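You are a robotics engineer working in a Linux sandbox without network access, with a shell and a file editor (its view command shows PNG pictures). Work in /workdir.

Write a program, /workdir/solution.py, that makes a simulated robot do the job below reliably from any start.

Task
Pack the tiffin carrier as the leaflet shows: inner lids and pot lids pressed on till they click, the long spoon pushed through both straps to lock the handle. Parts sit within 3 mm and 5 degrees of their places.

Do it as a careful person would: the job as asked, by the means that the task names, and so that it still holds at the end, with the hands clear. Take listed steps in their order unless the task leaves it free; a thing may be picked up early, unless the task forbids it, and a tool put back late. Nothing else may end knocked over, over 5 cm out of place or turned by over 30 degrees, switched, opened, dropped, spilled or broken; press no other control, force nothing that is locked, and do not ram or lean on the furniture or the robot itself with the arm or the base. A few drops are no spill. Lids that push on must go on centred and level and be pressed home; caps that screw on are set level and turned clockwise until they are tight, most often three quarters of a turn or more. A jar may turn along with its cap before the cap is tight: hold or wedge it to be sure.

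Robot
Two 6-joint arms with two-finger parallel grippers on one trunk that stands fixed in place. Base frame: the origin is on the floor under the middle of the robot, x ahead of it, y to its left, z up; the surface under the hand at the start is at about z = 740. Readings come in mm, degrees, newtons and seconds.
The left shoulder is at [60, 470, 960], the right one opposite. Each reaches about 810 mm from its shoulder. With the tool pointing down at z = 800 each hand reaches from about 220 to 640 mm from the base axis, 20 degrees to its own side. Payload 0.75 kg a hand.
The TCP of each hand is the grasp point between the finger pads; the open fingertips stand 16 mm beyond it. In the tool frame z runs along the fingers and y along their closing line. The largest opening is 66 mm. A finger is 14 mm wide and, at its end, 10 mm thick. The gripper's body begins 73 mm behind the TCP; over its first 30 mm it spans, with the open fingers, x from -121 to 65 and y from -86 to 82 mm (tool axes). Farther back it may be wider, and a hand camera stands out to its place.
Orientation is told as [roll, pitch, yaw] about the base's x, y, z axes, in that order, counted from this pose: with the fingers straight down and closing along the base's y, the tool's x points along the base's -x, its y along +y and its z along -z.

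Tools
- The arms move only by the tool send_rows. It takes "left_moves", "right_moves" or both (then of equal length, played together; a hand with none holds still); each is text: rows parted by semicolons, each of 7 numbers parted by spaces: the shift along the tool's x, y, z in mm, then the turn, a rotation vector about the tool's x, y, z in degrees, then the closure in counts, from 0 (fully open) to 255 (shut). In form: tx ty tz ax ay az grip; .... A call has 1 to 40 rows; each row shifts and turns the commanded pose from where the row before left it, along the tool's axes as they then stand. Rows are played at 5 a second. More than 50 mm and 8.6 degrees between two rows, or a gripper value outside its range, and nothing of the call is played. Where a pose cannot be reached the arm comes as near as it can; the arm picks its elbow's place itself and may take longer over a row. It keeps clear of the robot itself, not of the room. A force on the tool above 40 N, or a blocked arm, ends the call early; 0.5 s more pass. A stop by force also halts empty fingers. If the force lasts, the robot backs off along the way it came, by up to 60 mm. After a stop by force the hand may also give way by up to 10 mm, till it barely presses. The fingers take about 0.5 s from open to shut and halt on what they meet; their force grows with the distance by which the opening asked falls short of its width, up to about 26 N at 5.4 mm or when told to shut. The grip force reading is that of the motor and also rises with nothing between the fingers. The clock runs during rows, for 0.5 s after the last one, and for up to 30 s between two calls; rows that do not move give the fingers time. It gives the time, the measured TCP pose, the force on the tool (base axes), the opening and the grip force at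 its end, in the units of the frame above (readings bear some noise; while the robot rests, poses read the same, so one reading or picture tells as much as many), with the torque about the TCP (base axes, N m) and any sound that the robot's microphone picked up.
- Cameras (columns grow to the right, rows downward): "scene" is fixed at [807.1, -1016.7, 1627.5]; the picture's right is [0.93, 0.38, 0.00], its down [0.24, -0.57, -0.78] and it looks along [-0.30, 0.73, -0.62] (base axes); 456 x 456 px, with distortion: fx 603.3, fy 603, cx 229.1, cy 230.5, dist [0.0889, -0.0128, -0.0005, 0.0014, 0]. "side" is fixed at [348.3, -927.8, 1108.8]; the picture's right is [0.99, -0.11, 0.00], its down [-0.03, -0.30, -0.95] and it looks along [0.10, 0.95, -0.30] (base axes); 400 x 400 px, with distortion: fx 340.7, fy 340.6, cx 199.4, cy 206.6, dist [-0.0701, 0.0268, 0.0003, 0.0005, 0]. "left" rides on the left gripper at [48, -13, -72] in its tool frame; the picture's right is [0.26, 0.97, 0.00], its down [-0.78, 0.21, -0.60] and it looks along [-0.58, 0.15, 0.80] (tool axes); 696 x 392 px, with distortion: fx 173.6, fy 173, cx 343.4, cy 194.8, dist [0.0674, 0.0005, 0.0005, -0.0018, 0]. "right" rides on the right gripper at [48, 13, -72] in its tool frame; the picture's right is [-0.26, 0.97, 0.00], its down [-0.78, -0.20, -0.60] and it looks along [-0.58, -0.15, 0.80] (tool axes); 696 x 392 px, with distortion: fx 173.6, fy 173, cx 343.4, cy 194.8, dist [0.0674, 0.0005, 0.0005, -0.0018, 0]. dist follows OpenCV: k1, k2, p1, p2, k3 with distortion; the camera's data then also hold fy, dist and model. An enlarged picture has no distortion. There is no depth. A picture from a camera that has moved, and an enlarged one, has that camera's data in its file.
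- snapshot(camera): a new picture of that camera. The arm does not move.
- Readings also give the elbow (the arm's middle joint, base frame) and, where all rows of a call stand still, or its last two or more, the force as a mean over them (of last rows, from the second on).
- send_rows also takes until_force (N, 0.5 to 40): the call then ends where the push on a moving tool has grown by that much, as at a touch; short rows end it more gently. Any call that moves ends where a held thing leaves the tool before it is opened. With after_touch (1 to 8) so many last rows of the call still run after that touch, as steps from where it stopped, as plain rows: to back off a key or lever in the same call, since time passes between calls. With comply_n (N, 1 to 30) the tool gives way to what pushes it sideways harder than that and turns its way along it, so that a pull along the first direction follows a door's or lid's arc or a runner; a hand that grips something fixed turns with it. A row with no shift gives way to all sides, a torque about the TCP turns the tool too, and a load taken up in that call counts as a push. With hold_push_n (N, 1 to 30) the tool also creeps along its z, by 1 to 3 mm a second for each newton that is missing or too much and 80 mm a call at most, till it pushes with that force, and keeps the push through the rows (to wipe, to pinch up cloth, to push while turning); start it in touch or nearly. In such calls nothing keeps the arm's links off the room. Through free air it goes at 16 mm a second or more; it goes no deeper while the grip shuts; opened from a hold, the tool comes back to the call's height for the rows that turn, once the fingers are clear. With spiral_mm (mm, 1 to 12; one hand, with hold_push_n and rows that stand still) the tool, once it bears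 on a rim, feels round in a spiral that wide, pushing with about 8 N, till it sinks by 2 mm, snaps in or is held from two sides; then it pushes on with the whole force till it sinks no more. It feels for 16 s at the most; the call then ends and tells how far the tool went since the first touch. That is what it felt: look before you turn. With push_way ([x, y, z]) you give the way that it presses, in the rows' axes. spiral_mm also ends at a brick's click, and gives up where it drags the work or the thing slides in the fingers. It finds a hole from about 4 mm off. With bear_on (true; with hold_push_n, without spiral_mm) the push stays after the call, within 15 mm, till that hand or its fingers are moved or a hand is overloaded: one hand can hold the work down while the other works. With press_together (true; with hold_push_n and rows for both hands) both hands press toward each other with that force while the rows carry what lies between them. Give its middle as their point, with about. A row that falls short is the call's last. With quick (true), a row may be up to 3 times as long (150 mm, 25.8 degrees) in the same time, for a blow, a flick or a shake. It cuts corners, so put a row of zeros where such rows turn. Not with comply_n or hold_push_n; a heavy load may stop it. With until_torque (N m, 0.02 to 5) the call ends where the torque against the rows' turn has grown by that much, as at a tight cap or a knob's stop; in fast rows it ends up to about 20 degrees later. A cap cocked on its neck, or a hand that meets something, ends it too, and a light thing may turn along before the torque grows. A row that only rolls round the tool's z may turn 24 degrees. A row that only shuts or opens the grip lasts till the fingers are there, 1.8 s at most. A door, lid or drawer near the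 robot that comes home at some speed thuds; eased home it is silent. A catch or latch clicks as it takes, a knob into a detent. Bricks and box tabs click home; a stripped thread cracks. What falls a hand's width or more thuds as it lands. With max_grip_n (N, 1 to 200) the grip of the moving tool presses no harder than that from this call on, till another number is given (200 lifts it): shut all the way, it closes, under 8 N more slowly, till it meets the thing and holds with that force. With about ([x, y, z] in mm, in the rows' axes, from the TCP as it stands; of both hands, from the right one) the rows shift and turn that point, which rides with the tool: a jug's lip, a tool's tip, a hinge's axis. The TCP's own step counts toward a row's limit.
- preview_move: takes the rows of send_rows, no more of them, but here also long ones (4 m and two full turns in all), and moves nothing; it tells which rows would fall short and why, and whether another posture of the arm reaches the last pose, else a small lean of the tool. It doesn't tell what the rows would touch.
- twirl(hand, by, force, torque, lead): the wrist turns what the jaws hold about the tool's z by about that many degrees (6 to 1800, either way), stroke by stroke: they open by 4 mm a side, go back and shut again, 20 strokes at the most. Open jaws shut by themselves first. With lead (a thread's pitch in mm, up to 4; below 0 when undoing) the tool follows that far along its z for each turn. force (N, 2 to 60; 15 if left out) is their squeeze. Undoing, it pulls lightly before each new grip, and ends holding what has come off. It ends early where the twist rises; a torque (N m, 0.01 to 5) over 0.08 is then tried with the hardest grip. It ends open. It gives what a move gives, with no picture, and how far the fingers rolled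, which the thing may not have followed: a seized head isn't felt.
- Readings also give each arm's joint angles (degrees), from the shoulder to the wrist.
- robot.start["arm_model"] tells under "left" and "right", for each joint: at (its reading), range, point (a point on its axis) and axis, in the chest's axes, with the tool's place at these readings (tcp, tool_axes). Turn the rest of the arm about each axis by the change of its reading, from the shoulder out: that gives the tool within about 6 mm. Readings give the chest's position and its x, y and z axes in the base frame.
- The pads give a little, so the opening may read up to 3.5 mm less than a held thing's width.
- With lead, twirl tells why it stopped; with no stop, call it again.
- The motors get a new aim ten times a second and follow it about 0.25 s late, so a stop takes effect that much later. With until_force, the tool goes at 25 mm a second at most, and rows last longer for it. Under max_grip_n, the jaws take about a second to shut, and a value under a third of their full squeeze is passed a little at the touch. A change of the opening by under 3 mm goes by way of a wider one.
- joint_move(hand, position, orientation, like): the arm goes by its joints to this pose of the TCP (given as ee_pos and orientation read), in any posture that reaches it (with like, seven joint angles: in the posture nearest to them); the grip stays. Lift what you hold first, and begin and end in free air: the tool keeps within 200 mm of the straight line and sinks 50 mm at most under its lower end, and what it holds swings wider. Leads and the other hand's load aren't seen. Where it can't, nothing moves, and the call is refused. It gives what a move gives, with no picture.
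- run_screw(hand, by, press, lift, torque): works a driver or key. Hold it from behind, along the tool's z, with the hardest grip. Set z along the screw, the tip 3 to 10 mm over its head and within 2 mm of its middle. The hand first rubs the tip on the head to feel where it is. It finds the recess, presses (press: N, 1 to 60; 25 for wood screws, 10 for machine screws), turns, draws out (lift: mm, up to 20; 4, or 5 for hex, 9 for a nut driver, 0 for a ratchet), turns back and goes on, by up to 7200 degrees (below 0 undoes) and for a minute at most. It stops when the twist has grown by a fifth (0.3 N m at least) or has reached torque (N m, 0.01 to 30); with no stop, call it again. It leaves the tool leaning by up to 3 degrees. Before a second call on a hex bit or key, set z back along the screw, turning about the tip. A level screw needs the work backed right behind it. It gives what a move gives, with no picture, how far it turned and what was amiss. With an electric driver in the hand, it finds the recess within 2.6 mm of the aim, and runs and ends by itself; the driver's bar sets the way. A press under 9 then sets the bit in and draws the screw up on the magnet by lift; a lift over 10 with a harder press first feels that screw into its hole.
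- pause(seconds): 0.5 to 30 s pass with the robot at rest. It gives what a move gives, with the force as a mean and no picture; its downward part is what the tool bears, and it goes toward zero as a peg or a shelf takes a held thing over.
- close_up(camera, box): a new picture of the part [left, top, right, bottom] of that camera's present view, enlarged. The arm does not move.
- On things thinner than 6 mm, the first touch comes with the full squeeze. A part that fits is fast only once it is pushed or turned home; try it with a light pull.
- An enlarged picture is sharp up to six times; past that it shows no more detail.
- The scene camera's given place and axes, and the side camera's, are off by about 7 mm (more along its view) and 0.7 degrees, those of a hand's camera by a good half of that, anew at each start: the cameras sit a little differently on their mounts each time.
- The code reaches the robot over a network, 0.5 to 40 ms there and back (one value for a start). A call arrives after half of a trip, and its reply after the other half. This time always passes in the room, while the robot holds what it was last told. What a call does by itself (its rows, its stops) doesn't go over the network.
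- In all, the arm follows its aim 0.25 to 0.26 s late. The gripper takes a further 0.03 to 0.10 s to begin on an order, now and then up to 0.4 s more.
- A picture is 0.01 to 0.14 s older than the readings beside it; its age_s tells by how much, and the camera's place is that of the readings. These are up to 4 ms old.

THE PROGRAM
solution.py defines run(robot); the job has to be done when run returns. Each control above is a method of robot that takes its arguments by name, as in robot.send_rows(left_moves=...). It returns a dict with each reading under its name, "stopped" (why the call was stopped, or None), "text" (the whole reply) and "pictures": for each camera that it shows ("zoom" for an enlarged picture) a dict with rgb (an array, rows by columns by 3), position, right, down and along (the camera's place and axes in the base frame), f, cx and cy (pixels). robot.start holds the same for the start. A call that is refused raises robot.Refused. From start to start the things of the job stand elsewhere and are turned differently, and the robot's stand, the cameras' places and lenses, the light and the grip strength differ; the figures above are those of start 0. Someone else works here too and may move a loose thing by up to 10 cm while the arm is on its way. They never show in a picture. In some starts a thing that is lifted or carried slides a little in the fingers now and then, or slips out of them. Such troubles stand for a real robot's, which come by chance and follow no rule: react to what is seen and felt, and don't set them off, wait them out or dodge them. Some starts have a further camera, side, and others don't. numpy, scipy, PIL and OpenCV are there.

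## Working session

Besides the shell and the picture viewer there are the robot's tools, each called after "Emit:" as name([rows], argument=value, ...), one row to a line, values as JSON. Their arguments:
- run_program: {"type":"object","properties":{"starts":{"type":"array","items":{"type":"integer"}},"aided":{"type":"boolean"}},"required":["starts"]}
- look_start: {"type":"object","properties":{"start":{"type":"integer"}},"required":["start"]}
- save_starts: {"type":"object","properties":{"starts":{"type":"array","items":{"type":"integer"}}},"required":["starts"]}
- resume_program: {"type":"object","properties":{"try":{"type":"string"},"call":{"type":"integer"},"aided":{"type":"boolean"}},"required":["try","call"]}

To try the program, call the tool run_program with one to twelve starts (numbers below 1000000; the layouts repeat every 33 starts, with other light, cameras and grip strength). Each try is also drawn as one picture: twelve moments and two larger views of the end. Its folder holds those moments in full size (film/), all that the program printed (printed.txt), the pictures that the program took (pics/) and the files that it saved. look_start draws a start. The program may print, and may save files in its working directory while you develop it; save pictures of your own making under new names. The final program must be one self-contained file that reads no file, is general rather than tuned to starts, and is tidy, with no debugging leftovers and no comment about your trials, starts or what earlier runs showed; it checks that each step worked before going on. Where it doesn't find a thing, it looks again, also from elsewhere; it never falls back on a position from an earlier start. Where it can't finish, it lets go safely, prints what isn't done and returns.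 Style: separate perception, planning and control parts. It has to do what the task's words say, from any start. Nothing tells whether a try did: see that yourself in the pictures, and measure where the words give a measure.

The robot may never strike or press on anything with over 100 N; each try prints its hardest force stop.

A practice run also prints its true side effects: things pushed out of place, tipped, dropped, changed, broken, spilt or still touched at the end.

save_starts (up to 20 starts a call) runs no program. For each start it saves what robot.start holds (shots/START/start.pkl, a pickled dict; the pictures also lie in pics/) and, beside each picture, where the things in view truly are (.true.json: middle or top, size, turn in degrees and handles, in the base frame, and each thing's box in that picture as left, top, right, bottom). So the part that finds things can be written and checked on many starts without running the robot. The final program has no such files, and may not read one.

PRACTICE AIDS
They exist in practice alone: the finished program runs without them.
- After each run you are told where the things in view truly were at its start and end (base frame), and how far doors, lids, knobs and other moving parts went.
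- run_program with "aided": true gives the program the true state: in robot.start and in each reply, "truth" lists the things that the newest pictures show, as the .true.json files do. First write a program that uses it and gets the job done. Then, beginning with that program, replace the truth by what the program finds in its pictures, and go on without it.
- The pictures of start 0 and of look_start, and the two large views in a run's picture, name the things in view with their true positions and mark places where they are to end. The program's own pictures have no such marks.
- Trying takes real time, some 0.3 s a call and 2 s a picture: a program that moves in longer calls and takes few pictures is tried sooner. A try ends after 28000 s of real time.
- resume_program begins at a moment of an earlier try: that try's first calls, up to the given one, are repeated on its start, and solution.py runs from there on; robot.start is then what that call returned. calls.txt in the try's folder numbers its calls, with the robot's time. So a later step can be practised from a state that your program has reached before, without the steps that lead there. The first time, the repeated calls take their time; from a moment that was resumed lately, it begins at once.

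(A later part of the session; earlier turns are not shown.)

```bash
cd /workdir && wc -l src/* && ls dev runs | head -100
```

```text
  202 src/a_geometry.py
  267 src/b_things.py
  264 src/c_perception.py
  340 src/d_finding.py
  302 src/e_planning.py
  140 src/f_control.py
  429 src/g_job.py
 1944 total
dev:
build.sh
c1.py
c2.py
cal1.pkl
cal1.py
cal2.pkl
cal2.py
calib.pkl
data.py
det0.pkl
det0.py
det1.py
e1.py
e10.py
e2.py
e3.py
e4.py
e5.py
e6.py
e7.py
e8.py
e9.py
fing2.pkl
fing2.py
fing3.py
fing4.py
finger.pkl
fingerfit.py
fit0.py
fric.py
fric2.py
kin0.py
lag.py
lag2.py
layouts.py
logger.py
mont.py
plan2.py
plan_test.py
pv.py
rect.py
route_test.py
stiff.py
tab.py
truthworld.py
xlib.py

runs:
003_start8
004_start0
005_start0
005_start23
006_start0
006_start17
006_start6
007_start0
008_start0
008_start6
009_start0
010_start0
011_start0
011_start17
011_start6
012_start0
013_start0
014_start0
015_start0
016_start0
017_start0
017_start1
017_start10
017_start12
017_start16
017_start19
017_start22
017_start23
017_start26
017_start27
017_start31
017_start5
018_start0
018_start18
```

```bash
cd /workdir && cat src/a_geometry.py src/b_things.py
```

```text
"""Pack the tiffin carrier in the order that its leaflet shows.

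The file has five parts: geometry, the models of the things, perception (poses from the hand
cameras), planning (grasps and clear paths), and control (the arms and the job itself).
Lengths are in mm and angles in radians unless a name says degrees; poses are 4 x 4 matrices.
"""
import itertools
from dataclasses import dataclass, field, replace
from functools import lru_cache

import cv2
import numpy as np
from numpy import degrees as deg, radians as rad
from numpy.linalg import norm
from scipy import fft
from scipy.spatial import ConvexHull, cKDTree
from scipy.spatial.transform import Rotation


# ======================================================================================
# Geometry and arm kinematics
# ======================================================================================

def pose(rotation=np.eye(3), place=(0, 0, 0)):
    T = np.eye(4)
    T[:3, :3], T[:3, 3] = rotation, place
    return T


def shift(x=0.0, y=0.0, z=0.0):
    return pose(place=(x, y, z))


def turn(axis, angle):
    """Turn(s) about the axis 'x', 'y' or 'z'; the angle may be an array."""
    i, j = {"x": (1, 2), "y": (2, 0), "z": (0, 1)}[axis]
    T = np.tile(np.eye(4), np.shape(angle) + (1, 1))
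    T[..., i, i] = T[..., j, j] = np.cos(angle)
    T[..., j, i] = np.sin(angle)
    T[..., i, j] = -np.sin(angle)
    return T


def twist(step):
    """The pose of a shift step[:3] with a rotation vector step[3:]."""
    return pose(cv2.Rodrigues(np.array(step[3:], float))[0], step[:3])


def untwist(T):
    return np.r_[T[:3, 3], Rotation.from_matrix(T[:3, :3]).as_rotvec()]


def inv(T):
    return pose(T[:3, :3].T, -T[:3, :3].T @ T[:3, 3])


def apply(T, points):
    return np.asarray(points) @ T[:3, :3].T + T[:3, 3]


def unit(v):
    return v / (norm(v, axis=-1, keepdims=True) + 1e-12)


def wrap(angle):
    return (angle + np.pi) % (2 * np.pi) - np.pi


def yaw_of(T):
    return np.arctan2(T[1, 0], T[0, 0])


def lean_of(T):
    """The angle between a pose's z and the vertical."""
    return np.arccos(np.clip(T[2, 2], -1, 1))


def upright(T):
    return shift(*T[:3, 3]) @ turn("z", yaw_of(T))


def at(T, place):
    """The pose T with its origin put at another place."""
    return pose(T[:3, :3], place)


def levelled(T, like):
    """The pose T turned the shortest way till its z runs along that of another pose."""
    axis = np.cross(T[:3, 2], like[:3, 2])
    return at(twist(np.r_[0, 0, 0, unit(axis) * np.arctan2(norm(axis), T[:3, 2] @ like[:3, 2])]) @ T, T[:3, 3])


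UP = np.array([0.0, 0.0, 1.0])
DOWN = np.diag([-1.0, 1.0, -1.0, 1.0])
SHOULDER = {"left": np.array([60.0, 470.0, 960.0]), "right": np.array([60.0, -470.0, 960.0])}
UPPER_ARM, UPPER_ARM_BEND, FOREARM, HAND = np.hypot(300, 60), np.arctan2(60, 300), 300.0, 200.0
FINGERTIP = 16.0


def tool(heading, tilt, lean=0.0):
    """A tool pointing down, tilted ahead about its closing line and leaned sideways."""
    return turn("z", heading) @ turn("x", lean) @ turn("y", -tilt) @ DOWN


def elbow_of(side, q):
    q = np.asarray(q)
    upper = turn("z", q[..., 0]) @ turn("y", q[..., 1] + UPPER_ARM_BEND)
    return SHOULDER[side] + UPPER_ARM * upper[..., :3, 2]


def forward(side, q):
    """Tool pose(s) of joint angles."""
    q = np.asarray(q)
    forearm = turn("z", q[..., 0]) @ turn("y", q[..., 1] + q[..., 2])
    T = forearm @ turn("z", q[..., 3]) @ turn("y", q[..., 4]) @ turn("z", q[..., 5])
    T[..., :3, 3] = elbow_of(side, q) + FOREARM * forearm[..., :3, 2] + HAND * T[..., :3, 2]
    return T


def wrist_of(T):
    return T[..., :3, 3] - HAND * T[..., :3, 2]


def inverse(side, T):
    """Joint angles (elbow up) of tool pose(s); the arm stretches towards what is too far."""
    w = wrist_of(T) - SHOULDER[side]
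    d = norm(w, axis=-1)
    raised = np.arccos(np.clip((UPPER_ARM**2 + d**2 - FOREARM**2) / (2 * UPPER_ARM * d), -1, 1))
    bent = np.arccos(np.clip((d**2 - UPPER_ARM**2 - FOREARM**2) / (2 * UPPER_ARM * FOREARM), -1, 1))
    q0 = np.arctan2(w[..., 1], w[..., 0])
    q1 = np.arctan2(np.hypot(w[..., 0], w[..., 1]), w[..., 2]) - raised - UPPER_ARM_BEND
    q2 = bent + UPPER_ARM_BEND
    M = np.swapaxes(turn("z", q0) @ turn("y", q1 + q2), -1, -2) @ T
    return np.stack([q0, q1, q2, np.arctan2(M[..., 1, 2], M[..., 0, 2]),
                     np.arccos(np.clip(M[..., 2, 2], -1, 1)),
                     np.arctan2(M[..., 2, 1], -M[..., 2, 0])], -1)


def jacobian(side, q, point):
    """How a point that rides with the tool moves with each joint."""
    local = inv(forward(side, q)) @ np.r_[point, 1]
    return ((forward(side, q + 1e-5 * np.eye(6)) @ local)[:, :3] - point).T / 1e-5


def blend(A, B, fractions):
    """Poses on the straight way from A to B."""
    f = np.asarray(fractions, float)[:, None]
    w = Rotation.from_matrix(B[:3, :3] @ A[:3, :3].T).as_rotvec()
    T = np.tile(np.eye(4), (len(f), 1, 1))
    T[:, :3, :3] = Rotation.from_rotvec(f * w).as_matrix() @ A[:3, :3]
    T[:, :3, 3] = A[:3, 3] + f * (B[:3, 3] - A[:3, 3])
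    return T


def separation(A, B):
    """Distance and angle between two poses."""
    cosine = (np.trace(A[:3, :3].T @ B[:3, :3]) - 1) / 2
    return norm(A[:3, 3] - B[:3, 3]), np.arccos(np.clip(cosine, -1, 1))


def densify(poses, step, angle):
    """The poses with others between them, no more than step and angle apart."""
    out = [poses[0][None]]
    for A, B in zip(poses[:-1], poses[1:]):
        d, a = separation(A, B)
        n = int(max(1, np.ceil(d / step), np.ceil(a / angle)))
        out.append(blend(A, B, np.arange(1, n + 1) / n))
    return np.concatenate(out)


def ring(radius, z, count):
    a = (np.arange(count) + 0.5) * 2 * np.pi / count
    return np.stack([radius * np.cos(a), radius * np.sin(a), np.full(count, float(z))], 1)


def box(xs, ys, zs):
    return np.array(list(itertools.product(xs, ys, zs)), float)


class Hull:
    """A convex body; a hollow one can be looked into from above."""

    def __init__(self, corners, hollow=False):
        hull = ConvexHull(np.asarray(corners, float))
        self.corners = hull.points[hull.vertices]
        self.planes = np.unique(hull.equations.round(4), axis=0).astype(np.float32)
        self.hollow = hollow

    def distance(self, points):
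        """A lower bound of the points' distances; below zero inside."""
        return (points @ self.planes[:, :3].T + self.planes[:, 3]).max(-1)

    def hides(self, eye, points, swell=0.0):
        """Which points have the body, swollen by so many mm, between them and the eye."""
        at_eye = self.planes[:, :3] @ eye + self.planes[:, 3] - swell
        rate = (points - eye) @ self.planes[:, :3].T + 1e-9
        entries = np.where(rate < 0, -at_eye / rate, 0)
        leave = np.where(rate > 0, -at_eye / rate, 1).min(1)
        crossed = np.maximum(entries.max(1), 0) < np.minimum(leave, 1)
        if self.hollow:
            crossed &= (self.planes[entries.argmax(1), 2] < 0.99) | (leave < 1)
        return crossed


# ======================================================================================
# The things: sizes, bodies and grasps
# ======================================================================================
# A round thing has its origin under its middle. The frame's, the handle's and the spoon's x
# runs along the line through the two straps, towards the spoon's bowl.

BOARD_TOP, TABLE_TOP = 750.0, 740.0
BOARD_HALF = np.array([430.0, 175.0])
STRAP_AT, STRAP_HALF, STRAP_TOP, STRAP_HOLE = 61.5, 9.0, 250.0, 236.0
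FRAME_FLOOR, TIER_PITCH, TIER_HEIGHT, TIER_FLOOR, TIER_LEDGE = 4.0, 49.0, 54.0, 5.0, 31.0
POT_AT, POT_HEIGHT, POT_PLUG = 26.7, 25.0, 3.0
LID_PLUG, LID_HEIGHT = 4.0, 28.0
HANDLE_GRIP = 46.0
SPOON_TIP, SPOON_BOWL, SPOON_HOME = -100.0, 78.0, 22.0


def lathe(profile, spacing=7.0):
    """Points on the surface that a profile of (radius, z) sweeps about z."""
    points = []
    for a, b in zip(np.array(profile[:-1], float), np.array(profile[1:], float)):
        for f in np.linspace(0, 1, int(norm(b - a) / (1.6 * spacing)) + 2):
            r, z = a + f * (b - a)
            points.append(ring(r, z, int(2 * np.pi * r / spacing) + 4))
    return np.unique(np.concatenate(points).round(2), axis=0)


def span(a, b, spacing=6.0):
    return np.linspace(a, b, int(abs(b - a) / spacing) + 2)


def rings(*levels, count=20):
    """Points on circles of (radius, z)."""
    return np.concatenate([ring(r, z, count) for r, z in levels])


def rod(*levels):
    """Points on circles of (radius, x) about the x axis."""
    return rings(*levels, count=16)[:, [2, 0, 1]]


# An edge is a row of 10: a point, the normals of the two faces that meet there, and how it looks.
ANY, BEAD, DARK, GREEN, BLUE = range(5)


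def outline(corners, look=ANY, spacing=3.5):
    """The edges of a convex body; those that make its silhouette are chosen when it is seen."""
    hull, rows = ConvexHull(corners), []
    normals = hull.equations[:, :3]
    for face, k in itertools.product(range(len(normals)), range(3)):
        other = hull.neighbors[face, k]
        if other > face and normals[face] @ normals[other] < 0.9999:
            a, b = hull.points[np.delete(hull.simplices[face], k)]
            count = max(1, round(norm(b - a) / spacing))
            rows += [np.r_[a + (i + 0.5) / count * (b - a), normals[face], normals[other], look] for i in range(count)]
    return np.array(rows)


def bead(radius, z, count):
    """A rolled rim, which shows as a bright line from every side."""
    up, out = np.array([0, 0, 1]), ring(0.01, 0, count)
    return np.c_[ring(radius, z, count), out + up, out - up, np.full(count, BEAD)]


@dataclass(eq=False)
class Grasp:
    """The tool's pose in the thing's axes, and the openings before, in and after the hold."""
    pose: np.ndarray
    open_to: float
    width: float
    free_at: float
    cost: float = 0.0


def fingertips_at(place, tilt, heading=0.0, lean=0.0):
    """The tool pose whose fingertips' lowest corner is level with the place."""
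    return shift(*place) @ shift(z=6 * abs(np.sin(tilt))) @ tool(heading, tilt, lean) @ shift(z=-FINGERTIP)


TILTS = rad([-30, -15, 0, 8, 15, 22, 30, 40, 50, 58])


def tilt_cost(tilt):
    return 2.5 * tilt**2 - 3.0 * min(tilt, 0)


def rim_grasps(radius, top, depth, open_to, free_at):
    """Pinches of a wall, reaching so deep below its top."""
    return [Grasp(fingertips_at((radius, way * 0.4 * depth * np.tan(tilt), top - depth), tilt, way * np.pi / 2),
                  open_to, 3.0, free_at, tilt_cost(tilt)) for tilt in TILTS for way in (1, -1)]


def middle_grasps(z, width, open_to, free_at, reach=5.0):
    """Grasps across a round thing's axis, which crosses the pads `reach` behind their tips."""
    return [Grasp(shift(x=reach * np.sin(tilt)) @ fingertips_at((0, 0, z), tilt), open_to, width, free_at,
                  tilt_cost(tilt)) for tilt in TILTS]


def bar_grasps(place, width, open_to, free_at, tilts, leans):
    return [Grasp(shift(*place) @ tool(np.pi, tilt, lean) @ shift(z=-6), open_to, width, free_at,
                  tilt_cost(tilt) + 6 * lean**2)
            for tilt in tilts for lean in rad(leans)]


@dataclass(eq=False)
class Shape:
    """`turns` is the number of turns about z under which it looks the same (0: all)."""
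    cloud: np.ndarray
    hulls: list
    edges: np.ndarray
    height: float
    radius: float
    grasps: list = field(default_factory=list)
    turns: int = 0

    def symmetries(self, samples=24):
        count = self.turns or samples
        return turn("z", np.arange(count) * 2 * np.pi / count)


def tier_shape():
    return Shape(lathe([(54, 0), (58, 5), (58, 54)]), [Hull(rings((54, 0), (58.5, 5), (58.5, 54)), hollow=True)],
                 bead(57.5, 53, 96), TIER_HEIGHT, 58.5, rim_grasps(57.0, TIER_HEIGHT, 14, 22, 14))


def pot_shape():
    return Shape(lathe([(22.2, 0), (24.5, 25)], 5), [Hull(rings((22.2, 0), (24.5, 25)), hollow=True)],
                 bead(23.5, 24.2, 64), POT_HEIGHT, 24.5, rim_grasps(23.0, POT_HEIGHT, 11, 16, 9))


def lid_shape(radius, rim, dome_top, knob, top, look, knob_look=None):
    """A lid whose rim spans the heights `rim`, with a knob on its dome."""
    cloud = lathe([(radius, 0), (radius, rim[1]), (knob, dome_top), (knob, top), (0, top)])
    hulls = [Hull(rings((radius, rim[0]), (radius, rim[1]), (knob, dome_top))), Hull(rings((knob, dome_top), (knob, top)))]
    edges = outline(rings((radius, rim[0]), (radius, rim[1]), count=64), look, 6)
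    if knob_look is not None:
        edges = np.r_[edges, outline(rings((knob, dome_top), (knob, top), count=32), knob_look)]
    return Shape(cloud, hulls, edges, top, radius, middle_grasps(dome_top + 2.5, 2 * knob, 2 * knob + 20, 2 * knob + 10))


def frame_shape():
    sides = [x + np.array([-1.5, 1.5]) for x in (-STRAP_AT, STRAP_AT)]
    straps = [np.r_[box(xs, [-9, 9], [0, STRAP_TOP - 5.5]), box(xs, [-5, 5], [STRAP_TOP])] for xs in sides]
    cloud = np.concatenate([box(xs, [-9, 0, 9], span(7, STRAP_TOP)) for xs in sides] + [lathe([(61, 3), (58, 7)])])
    bore = rod((4.65, 0))
    holes = [np.c_[bore + [x, 0, STRAP_HOLE], np.tile([face, 0, 0], (len(bore), 1)), -unit(bore), np.full(len(bore), ANY)]
             for xs in sides for x, face in zip(xs, (-1, 1))]
    foot = outline(rings((61, 0), (61, 3), count=64), spacing=6)
    edges = np.concatenate([outline(strap, spacing=6) for strap in straps] + holes + [foot])
    return Shape(cloud, [Hull(strap) for strap in straps], edges, STRAP_TOP, 63, turns=2)


def handle_shape():
    plate, grip = box([-71, 71], [-16, 16], [0, 3]), rod((8, -33), (8, 33)) + [0, 0, HANDLE_GRIP]
    cloud = np.concatenate([box(span(-71, 71), [-16, 0, 16], [3]), box([-46, 46], [-13, 13], span(3, 36)),
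                            box(span(-38, 38), [-7, 7], [40, 53])])
    return Shape(cloud, [Hull(plate), Hull(grip)], np.r_[outline(plate), outline(grip, DARK, 2.5)], 54, 73,
                 bar_grasps((0, 0, HANDLE_GRIP), 16, 40, 28, TILTS, [-30, -15, 0, 15, 30]), turns=2)


def spoon_shape():
    shaft = rod((1, SPOON_TIP), (3, SPOON_TIP + 7), (3, 56))
    bowl = np.r_[ring(1, 0, 32) * [22, 15, 0] + [SPOON_BOWL, 0, 0], [[SPOON_BOWL, 0, -6]]]
    cloud = np.concatenate([box(span(SPOON_TIP, 56), [-3, 3], [3]), bowl])
    return Shape(cloud, [Hull(shaft), Hull(bowl)], np.r_[outline(shaft), outline(bowl)], 6, 100,
                 bar_grasps((SPOON_BOWL, 0, 0), 30, 50, 42, TILTS[2:-2], [0]), turns=1)


def rest_shape():
    base = box([-66, 66], [-17, 17], [0, 4])
    cloud = np.concatenate([box(span(-66, 66), [-17, 0, 17], [4]), box([-64, -56, 56, 64], span(-15, 15), [20])])
    return Shape(cloud, [Hull(base)], outline(base), 20, 68, turns=2)


def board_shape():
    slab = box(*(np.outer(BOARD_HALF, [-1, 1])), [TABLE_TOP - BOARD_TOP, 0])
    return Shape(slab, [], outline(slab, BLUE, 12), 0, 0, turns=2)


SHAPES = {
    "frame": frame_shape(), "tier": tier_shape(), "pot": pot_shape(), "handle": handle_shape(),
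    "inner lid": lid_shape(53.5, (0, 2), 2, 8, 17, ANY), "pot lid": lid_shape(24.5, (3, 6), 6, 7, 20, GREEN),
    "carrier lid": lid_shape(58, (4, 6.5), 13.5, 14, LID_HEIGHT, ANY, DARK),
    "spoon": spoon_shape(), "rest": rest_shape(), "board": board_shape(),
}


@dataclass(eq=False)
class Thing:
    name: str
    kind: str
    pose: np.ndarray
    packed: bool = False
    clicked: bool = False

    @property
    def shape(self):
        return SHAPES[self.kind]

    @property
    def place(self):
        return self.pose[:3, 3]

    def cloud(self):
        return apply(self.pose, self.shape.cloud)


@dataclass
class Step:
    """One step of the leaflet: a thing, its seat in the frame's axes, and for a lid the thing it goes `onto`."""
    name: str
    kind: str
    seat: np.ndarray
    clicks: bool = False
    onto: str = None


def leaflet():
    rice, dal, rasam, empty = FRAME_FLOOR + TIER_PITCH * np.arange(4)
    pots = empty + TIER_FLOOR
    pot_lids = pots + POT_HEIGHT - POT_PLUG
    lid = empty + TIER_HEIGHT - LID_PLUG
    return [
        Step("rice tier", "tier", shift(z=rice)),
        Step("dal tier", "tier", shift(z=dal)),
        Step("dal tier's inner lid", "inner lid", shift(z=dal + TIER_LEDGE), True, "dal tier"),
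        Step("rasam tier", "tier", shift(z=rasam)),
        Step("rasam tier's inner lid", "inner lid", shift(z=rasam + TIER_LEDGE), True, "rasam tier"),
        Step("empty tier", "tier", shift(z=empty)),
        Step("cashew pot", "pot", shift(POT_AT, 0, pots)),
        Step("spice pot", "pot", shift(-POT_AT, 0, pots)),
        Step("cashew pot's lid", "pot lid", shift(POT_AT, 0, pot_lids), True, "cashew pot"),
        Step("spice pot's lid", "pot lid", shift(-POT_AT, 0, pot_lids), True, "spice pot"),
        Step("carrier lid", "carrier lid", shift(z=lid)),
        Step("handle", "handle", shift(z=lid + LID_HEIGHT)),
        Step("spoon", "spoon", shift(SPOON_HOME, 0, STRAP_HOLE)),
    ]


@lru_cache(maxsize=None)
def finger_hulls(opening):
    """The two fingers, in the tool's axes."""
    levels = [(FINGERTIP, 6, 0, 3), (0, 11, 0, 10), (-30, 22, 3, 21), (-50, 30, 5, 27), (-73, 26, 5, 28)]
    corners = np.concatenate([box([-w, w], [opening / 2 + a, opening / 2 + b], [z]) for z, w, a, b in levels])
    return [Hull(corners), Hull(corners * [1, -1, 1])]


def finger_edges(opening):
    """The two straight edges of each fingertip that stand against the background in the hand's camera."""
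    back, rows = span(2, 18, 2), []
    for x, y, dx, dy, out in ((5.05, 0.5, 0.157, 0.595, (1, 0.3, 0)), (-5.0, -0.2, -0.46, 0.138, (0, -1, 0))):
        across = unit(np.cross([dx, dy, -1], out))
        outward = unit(np.cross(across, [dx, dy, -1]))
        points = np.c_[x + dx * back, opening / 2 + y + dy * back, FINGERTIP - back]
        rows.append(np.c_[points, np.tile(np.r_[0.01 * outward + across, 0.01 * outward - across, DARK], (len(back), 1))])
    one = np.concatenate(rows)
    return np.r_[one, one * [1, -1, 1, 1, -1, 1, 1, -1, 1, 1]]


@lru_cache(maxsize=None)
def body_hulls(side):
    """The gripper's rail, motor and two cameras, in the tool's axes."""
    camera_y = 13 if side == "right" else -13
    return [Hull(box([-36, 30], [-79, 79], [-100, -73])), Hull(box([-40, 24], [-30, 30], [-200, -100])),
            Hull(box([-120, -38], [-27, 27], [-146, -97])),
            Hull(box([20, 66], [camera_y - 15, camera_y + 15], [-98, -70]))]
```

```bash
cd /workdir && cat src/c_perception.py
```

```text
# ======================================================================================
# Perception: models' edges fitted to the hand cameras' pictures
# ======================================================================================

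def camera_pose(picture):
    u, _, v = np.linalg.svd(np.transpose([picture["right"], picture["down"], picture["along"]]))
    return pose(u @ v, picture["position"])


class Unknown:
    """Some numbers to be fitted: their present values and how far off zero they may be."""

    def __init__(self, spread):
        self.spread = np.array(spread, float)
        self.error = np.zeros(len(spread))


class ArmModel(Unknown):
    """Where a hand and its camera truly are, given the motors' readings.

    The errors are those of the joints' zeros, of the arm's foot and of the camera's mount.
    The tool is reckoned between the fingertips, which lie a little beside the wrist's axis.
    """
    BESIDE = shift(3.3, 0.7)

    def __init__(self, side, told_mount):
        super().__init__(np.r_[rad([0.7, 0.7, 0.7, 3, 3, 3]), [5, 5, 5], [4, 4, 4], rad([0.5, 0.5, 0.5])])
        self.side, self.told_mount = side, told_mount

    def tool(self, q):
        return shift(*self.error[6:9]) @ forward(self.side, q + self.error[:6]) @ self.BESIDE

    def joints(self, T):
        return inverse(self.side, shift(*-self.error[6:9]) @ T @ inv(self.BESIDE)) - self.error[:6]

    def mount(self):
        return shift(*self.error[9:12]) @ inv(self.BESIDE) @ self.told_mount @ twist(np.r_[0, 0, 0, self.error[12:]])


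class View:
    """An undistorted picture from a hand's camera."""

    def __init__(self, picture, model, opening):
        self.model, self.opening = model, opening
        self.q = inverse(model.side, camera_pose(picture) @ inv(model.told_mount))
        self.f, self.middle = picture["f"], np.array([picture["cx"], picture["cy"]])
        lab = cv2.cvtColor(np.asarray(picture["rgb"], np.float32) / 255, cv2.COLOR_RGB2Lab)
        self.lab = cv2.GaussianBlur(lab, (0, 0), 0.6)
        self.size = np.array(lab.shape[1::-1])

    def tool(self):
        return self.model.tool(self.q)

    def camera(self):
        return self.tool() @ self.model.mount()

    def pixels(self, points):
        """Pixels of points given in the camera's axes."""
        return points[..., :2] / np.maximum(points[..., 2:], 1) * self.f + self.middle

    def colours(self, pixels):
        return cv2.remap(self.lab, pixels.astype(np.float32), None, cv2.INTER_LINEAR, borderMode=cv2.BORDER_REPLICATE)

    def free(self):
        """A mask of the picture without the fingers."""
        mask = np.ones(self.lab.shape[:2], np.uint8)
        for hull in finger_hulls(round(self.opening)):
            corners = apply(inv(self.model.mount()), hull.corners)
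            points = np.linspace(corners[:, None], corners[None], 8).reshape(-1, 3)
            cv2.fillConvexPoly(mask, cv2.convexHull(self.pixels(points[points[:, 2] > 5]).astype(np.int32)), 0)
        return mask

    def shows(self, points, bodies=(), past_fingers=True):
        """Which points (camera's axes) are in the picture and behind none of the (shape, pose) bodies."""
        pixels = self.pixels(points)
        shown = (points[:, 2] > 15) & ((pixels > 3) & (pixels < self.size - 4)).all(1)
        nearer = points - 6 * unit(points)
        blockers = [(shape.hulls, inv(T), nearer, -0.8) for shape, T in bodies]
        if past_fingers:
            blockers.append((finger_hulls(round(self.opening)), self.model.mount(), points, 1.0))
        for hulls, from_camera, ends, swell in blockers:
            for hull in hulls:
                shown[shown] = ~hull.hides(from_camera[:3, 3], apply(from_camera, ends[shown]), swell)
        return shown


class Target(Unknown):
    """A rigid group of (shape, pose) parts. A held one has its pose in the tool's axes."""

    def __init__(self, parts, start, spread, held=False, pivot=(0, 0, 0)):
        super().__init__(np.r_[spread[:3], rad(spread[3:])])
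        self.parts, self.start, self.held, self.pivot = parts, start, held, shift(*pivot)
        self.seen = self.agreement = 0.0

    def pose(self):
        return self.start @ self.pivot @ twist(self.error) @ inv(self.pivot)

    def in_camera(self, view):
        return inv(view.model.mount() if self.held else view.camera()) @ self.pose()

    def bodies(self, view):
        T = self.in_camera(view)
        return [(shape, T @ part) for shape, part in self.parts]

    def edges(self, view, bodies):
        """The edges that show: their points, tangents and outward ways in the camera's axes, and looks."""
        rows = []
        for shape, T in self.bodies(view):
            rows.append(silhouette(shape.edges, T))
        rows = np.concatenate(rows)
        return rows[view.shows(rows[:, :3], bodies)]


class Fingers(Target):
    """The fingertips, whose place in the picture tells how the camera sits on the hand."""

    def __init__(self):
        super().__init__([], np.eye(4), np.zeros(6), held=True)

    def edges(self, view, bodies):
        return silhouette(finger_edges(view.opening), self.in_camera(view))


def silhouette(edges, T):
    """Of a shape's edges, those that part a face seen from a face turned away, as the camera has them."""
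    eye = inv(T)[:3, 3] - edges[:, :3]
    edges = edges[(edges[:, 3:6] * eye).sum(1) * (edges[:, 6:9] * eye).sum(1) < 0]
    one, other = edges[:, 3:6] @ T[:3, :3].T, edges[:, 6:9] @ T[:3, :3].T
    return np.c_[apply(T, edges[:, :3]), unit(np.cross(one, other)), unit(one + other), edges[:, 9]]


FINEST_MM, FINEST_PIXELS = 0.3, 0.5
OUTWARD_CHANGE = {DARK: [1, 0, 0], GREEN: [0, 1, 0], BLUE: [0, 0, 1]}


def edge_strengths(profiles, looks):
    """How much each place on the colour profiles looks like the edge that is sought there."""
    change = profiles[:, 8:-4] - profiles[:, 4:-8]
    strength = norm(change, axis=2)
    for look, way in OUTWARD_CHANGE.items():
        strength[looks == look] = change[looks == look] @ way
    light = cv2.blur(profiles[..., 0], (3, 1))
    sides = light[:, :-12], light[:, 12:]
    bright = light[:, 6:-6] - 0.7 * np.maximum(*sides) - 0.3 * np.minimum(*sides)
    strength[looks == BEAD] = 1.5 * bright[looks == BEAD]
    return strength


class Match:
    """Where a target's edges may truly lie in a view, and how the unknowns would move them.

    Distances count in steps across the edge, each the finest that the picture and the models allow.
    """

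    def __init__(self, view, target, bodies, unknowns, reach=None):
        edges = target.edges(view, bodies)
        across = np.cross(edges[:, 3:6], unit(edges[:, :3]))
        edges = edges[norm(across, axis=1) > 0.12]
        points, pixels = edges[:, :3], view.pixels(edges[:, :3])
        along = unit(view.pixels(points + 0.1 * edges[:, 3:6]) - pixels)
        normal = along[:, ::-1] * [-1, 1]
        normal *= np.sign((normal * (view.pixels(points + 0.1 * edges[:, 6:9]) - pixels)).sum(1, keepdims=True))
        gradient = np.c_[normal, -(normal * points[:, :2]).sum(1) / points[:, 2]] * view.f / points[:, 2:]
        step = np.maximum(FINEST_PIXELS, FINEST_MM * norm(gradient, axis=1))[:, None]
        self.rates = self.differentiate(view, target, unknowns, points, gradient / step)
        self.target, self.view, self.pixels, self.count = target, view, pixels, len(points)
        if reach is None:
            spread = np.concatenate([unknown.spread for unknown in unknowns])
            reach = min(2.5 * norm(self.rates * spread, axis=1).max(initial=0) + 4, 90)
        offsets = np.arange(-int(reach) - 7, int(reach) + 8)
        self.offsets, self.strengths = np.zeros((2, self.count, 6))
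        if self.count:
            lines = pixels[:, None] + offsets[:, None] * (step * normal)[:, None]
            profiles = sum(view.colours(lines + k * (step * along)[:, None]) for k in (-2.5, 0, 2.5)) / 3
            self.pick_peaks(edge_strengths(profiles, edges[:, 9]), offsets[7:-7])

    @staticmethod
    def differentiate(view, target, unknowns, points, gradient):
        back = inv(target.in_camera(view))
        columns = []
        for unknown in unknowns:
            for k, spread in enumerate(unknown.spread):
                if unknown is target or unknown is view.model:
                    unknown.error[k] += 1e-5
                    moved = apply(target.in_camera(view) @ back, points)
                    unknown.error[k] -= 1e-5
                    columns.append(((moved - points) * gradient).sum(1) / 1e-5)
                else:
                    columns.append(np.zeros(len(points)))
        return np.transpose(columns)

    def pick_peaks(self, strength, offsets):
        before, here, after = strength[:, :-2], strength[:, 1:-1], strength[:, 2:]
        peaks = np.where((here > before) & (here >= after), np.maximum(here - 1.5, 0), 0)
        exact = offsets + 0.5 * (after - before) / np.maximum(2 * here - before - after, 1e-3)
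        best = np.argsort(-peaks, axis=1)[:, :6]
        peaks = np.take_along_axis(peaks, best, 1)
        self.offsets, self.strengths = np.take_along_axis(exact, best, 1) * (peaks > 0), peaks / (peaks + 5)


def stack(matches):
    return [np.concatenate([getattr(m, name) for m in matches]) for name in ("rates", "offsets", "strengths")]


def scatter_search(rates, offsets, strengths, spread):
    """The change of the unknowns that lays most edges on peaks, by ever finer random trials."""
    random = np.random.default_rng(0)
    keep = random.permutation(len(rates))[:160]
    rates, offsets, strengths = (a[keep].astype(np.float32) for a in (rates * spread, offsets, strengths))
    stiffness = rates.T @ rates / len(rates)
    trials = 1.2 * random.normal(size=(1500, len(spread)))
    for width in np.geomspace(max(np.sqrt(np.trace(stiffness)) / 4, 1.5), 1.2, 4):
        misses = (trials.astype(np.float32) @ rates.T)[..., None] - offsets
        score = (strengths / (1 + (misses / width)**2)).max(2).mean(1) - 0.004 * (trials**2).sum(1)
        best = trials[np.argsort(-score)[:25]]
        jitter = np.linalg.cholesky(np.linalg.inv(8 * stiffness / width**2 + 3 * np.eye(len(spread))))
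        trials = np.r_[best, np.repeat(best, 16, axis=0) + random.normal(size=(400, len(spread))) @ jitter.T]
    return best[0] * spread


def pull_to_peaks(rates, offsets, strengths, spread, error, widths):
    """The change of the unknowns that draws the edges onto the peaks near them, and its covariance."""
    rates, change = rates * spread, np.zeros(len(spread))
    for width in widths:
        misses = offsets - (rates @ change)[:, None]
        pulls = strengths**2 * np.exp(-0.5 * (misses / width)**2)
        pulls /= (pulls.sum(1, keepdims=True) + 0.08) * max(width, 3.0)**2
        stiffness = rates.T @ (rates * pulls.sum(1)[:, None]) + np.eye(len(spread))
        change += np.linalg.solve(stiffness, rates.T @ (pulls * misses).sum(1) - change - error / (spread + 1e-9))
    return change * spread, np.linalg.inv(stiffness) * np.outer(spread, spread)


def fit(views, targets, others=(), unknowns=None, widths=(3, 2, 1.5), search=True):
    """Fits the targets (or other unknowns) to the views; `others` are targets that only hide things.

    Each target is told how many edge points were `seen` and what share of them found `agreement`.
    """
    unknowns = unknowns or targets

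    def match(chosen, free, reach):
        matches = []
        for view in views:
            bodies = [body for target in [*targets, *others] for body in target.bodies(view)]
            matches += [Match(view, target, bodies, free, reach) for target in chosen]
        return matches

    for target in targets if search else ():
        rates, offsets, strengths = stack(match([target], [target], None))
        if len(rates) > 8:
            target.error += scatter_search(rates, offsets, strengths, target.spread)
    for width in widths:
        matches = match(targets, unknowns, 2.5 * width + 3)
        spread, error = (np.concatenate([getattr(u, name) for u in unknowns]) for name in ("spread", "error"))
        change, covariance = pull_to_peaks(*stack(matches), spread, error, [width] * 6)
        ends = np.cumsum([len(unknown.spread) for unknown in unknowns])[:-1]
        for unknown, part, doubt in zip(unknowns, np.split(change, ends), np.split(np.sqrt(np.diag(covariance)), ends)):
            unknown.error, unknown.doubt = unknown.error + part, doubt
    for target in targets:
        rates, offsets, strengths = stack([m for m in matches if m.target is target])
        near = np.abs(offsets - (rates @ change)[:, None]) < 2.0
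        target.seen, target.agreement = len(rates), (near & (strengths > 0.25)).any(1).sum() / max(len(rates), 1)
    return matches
```

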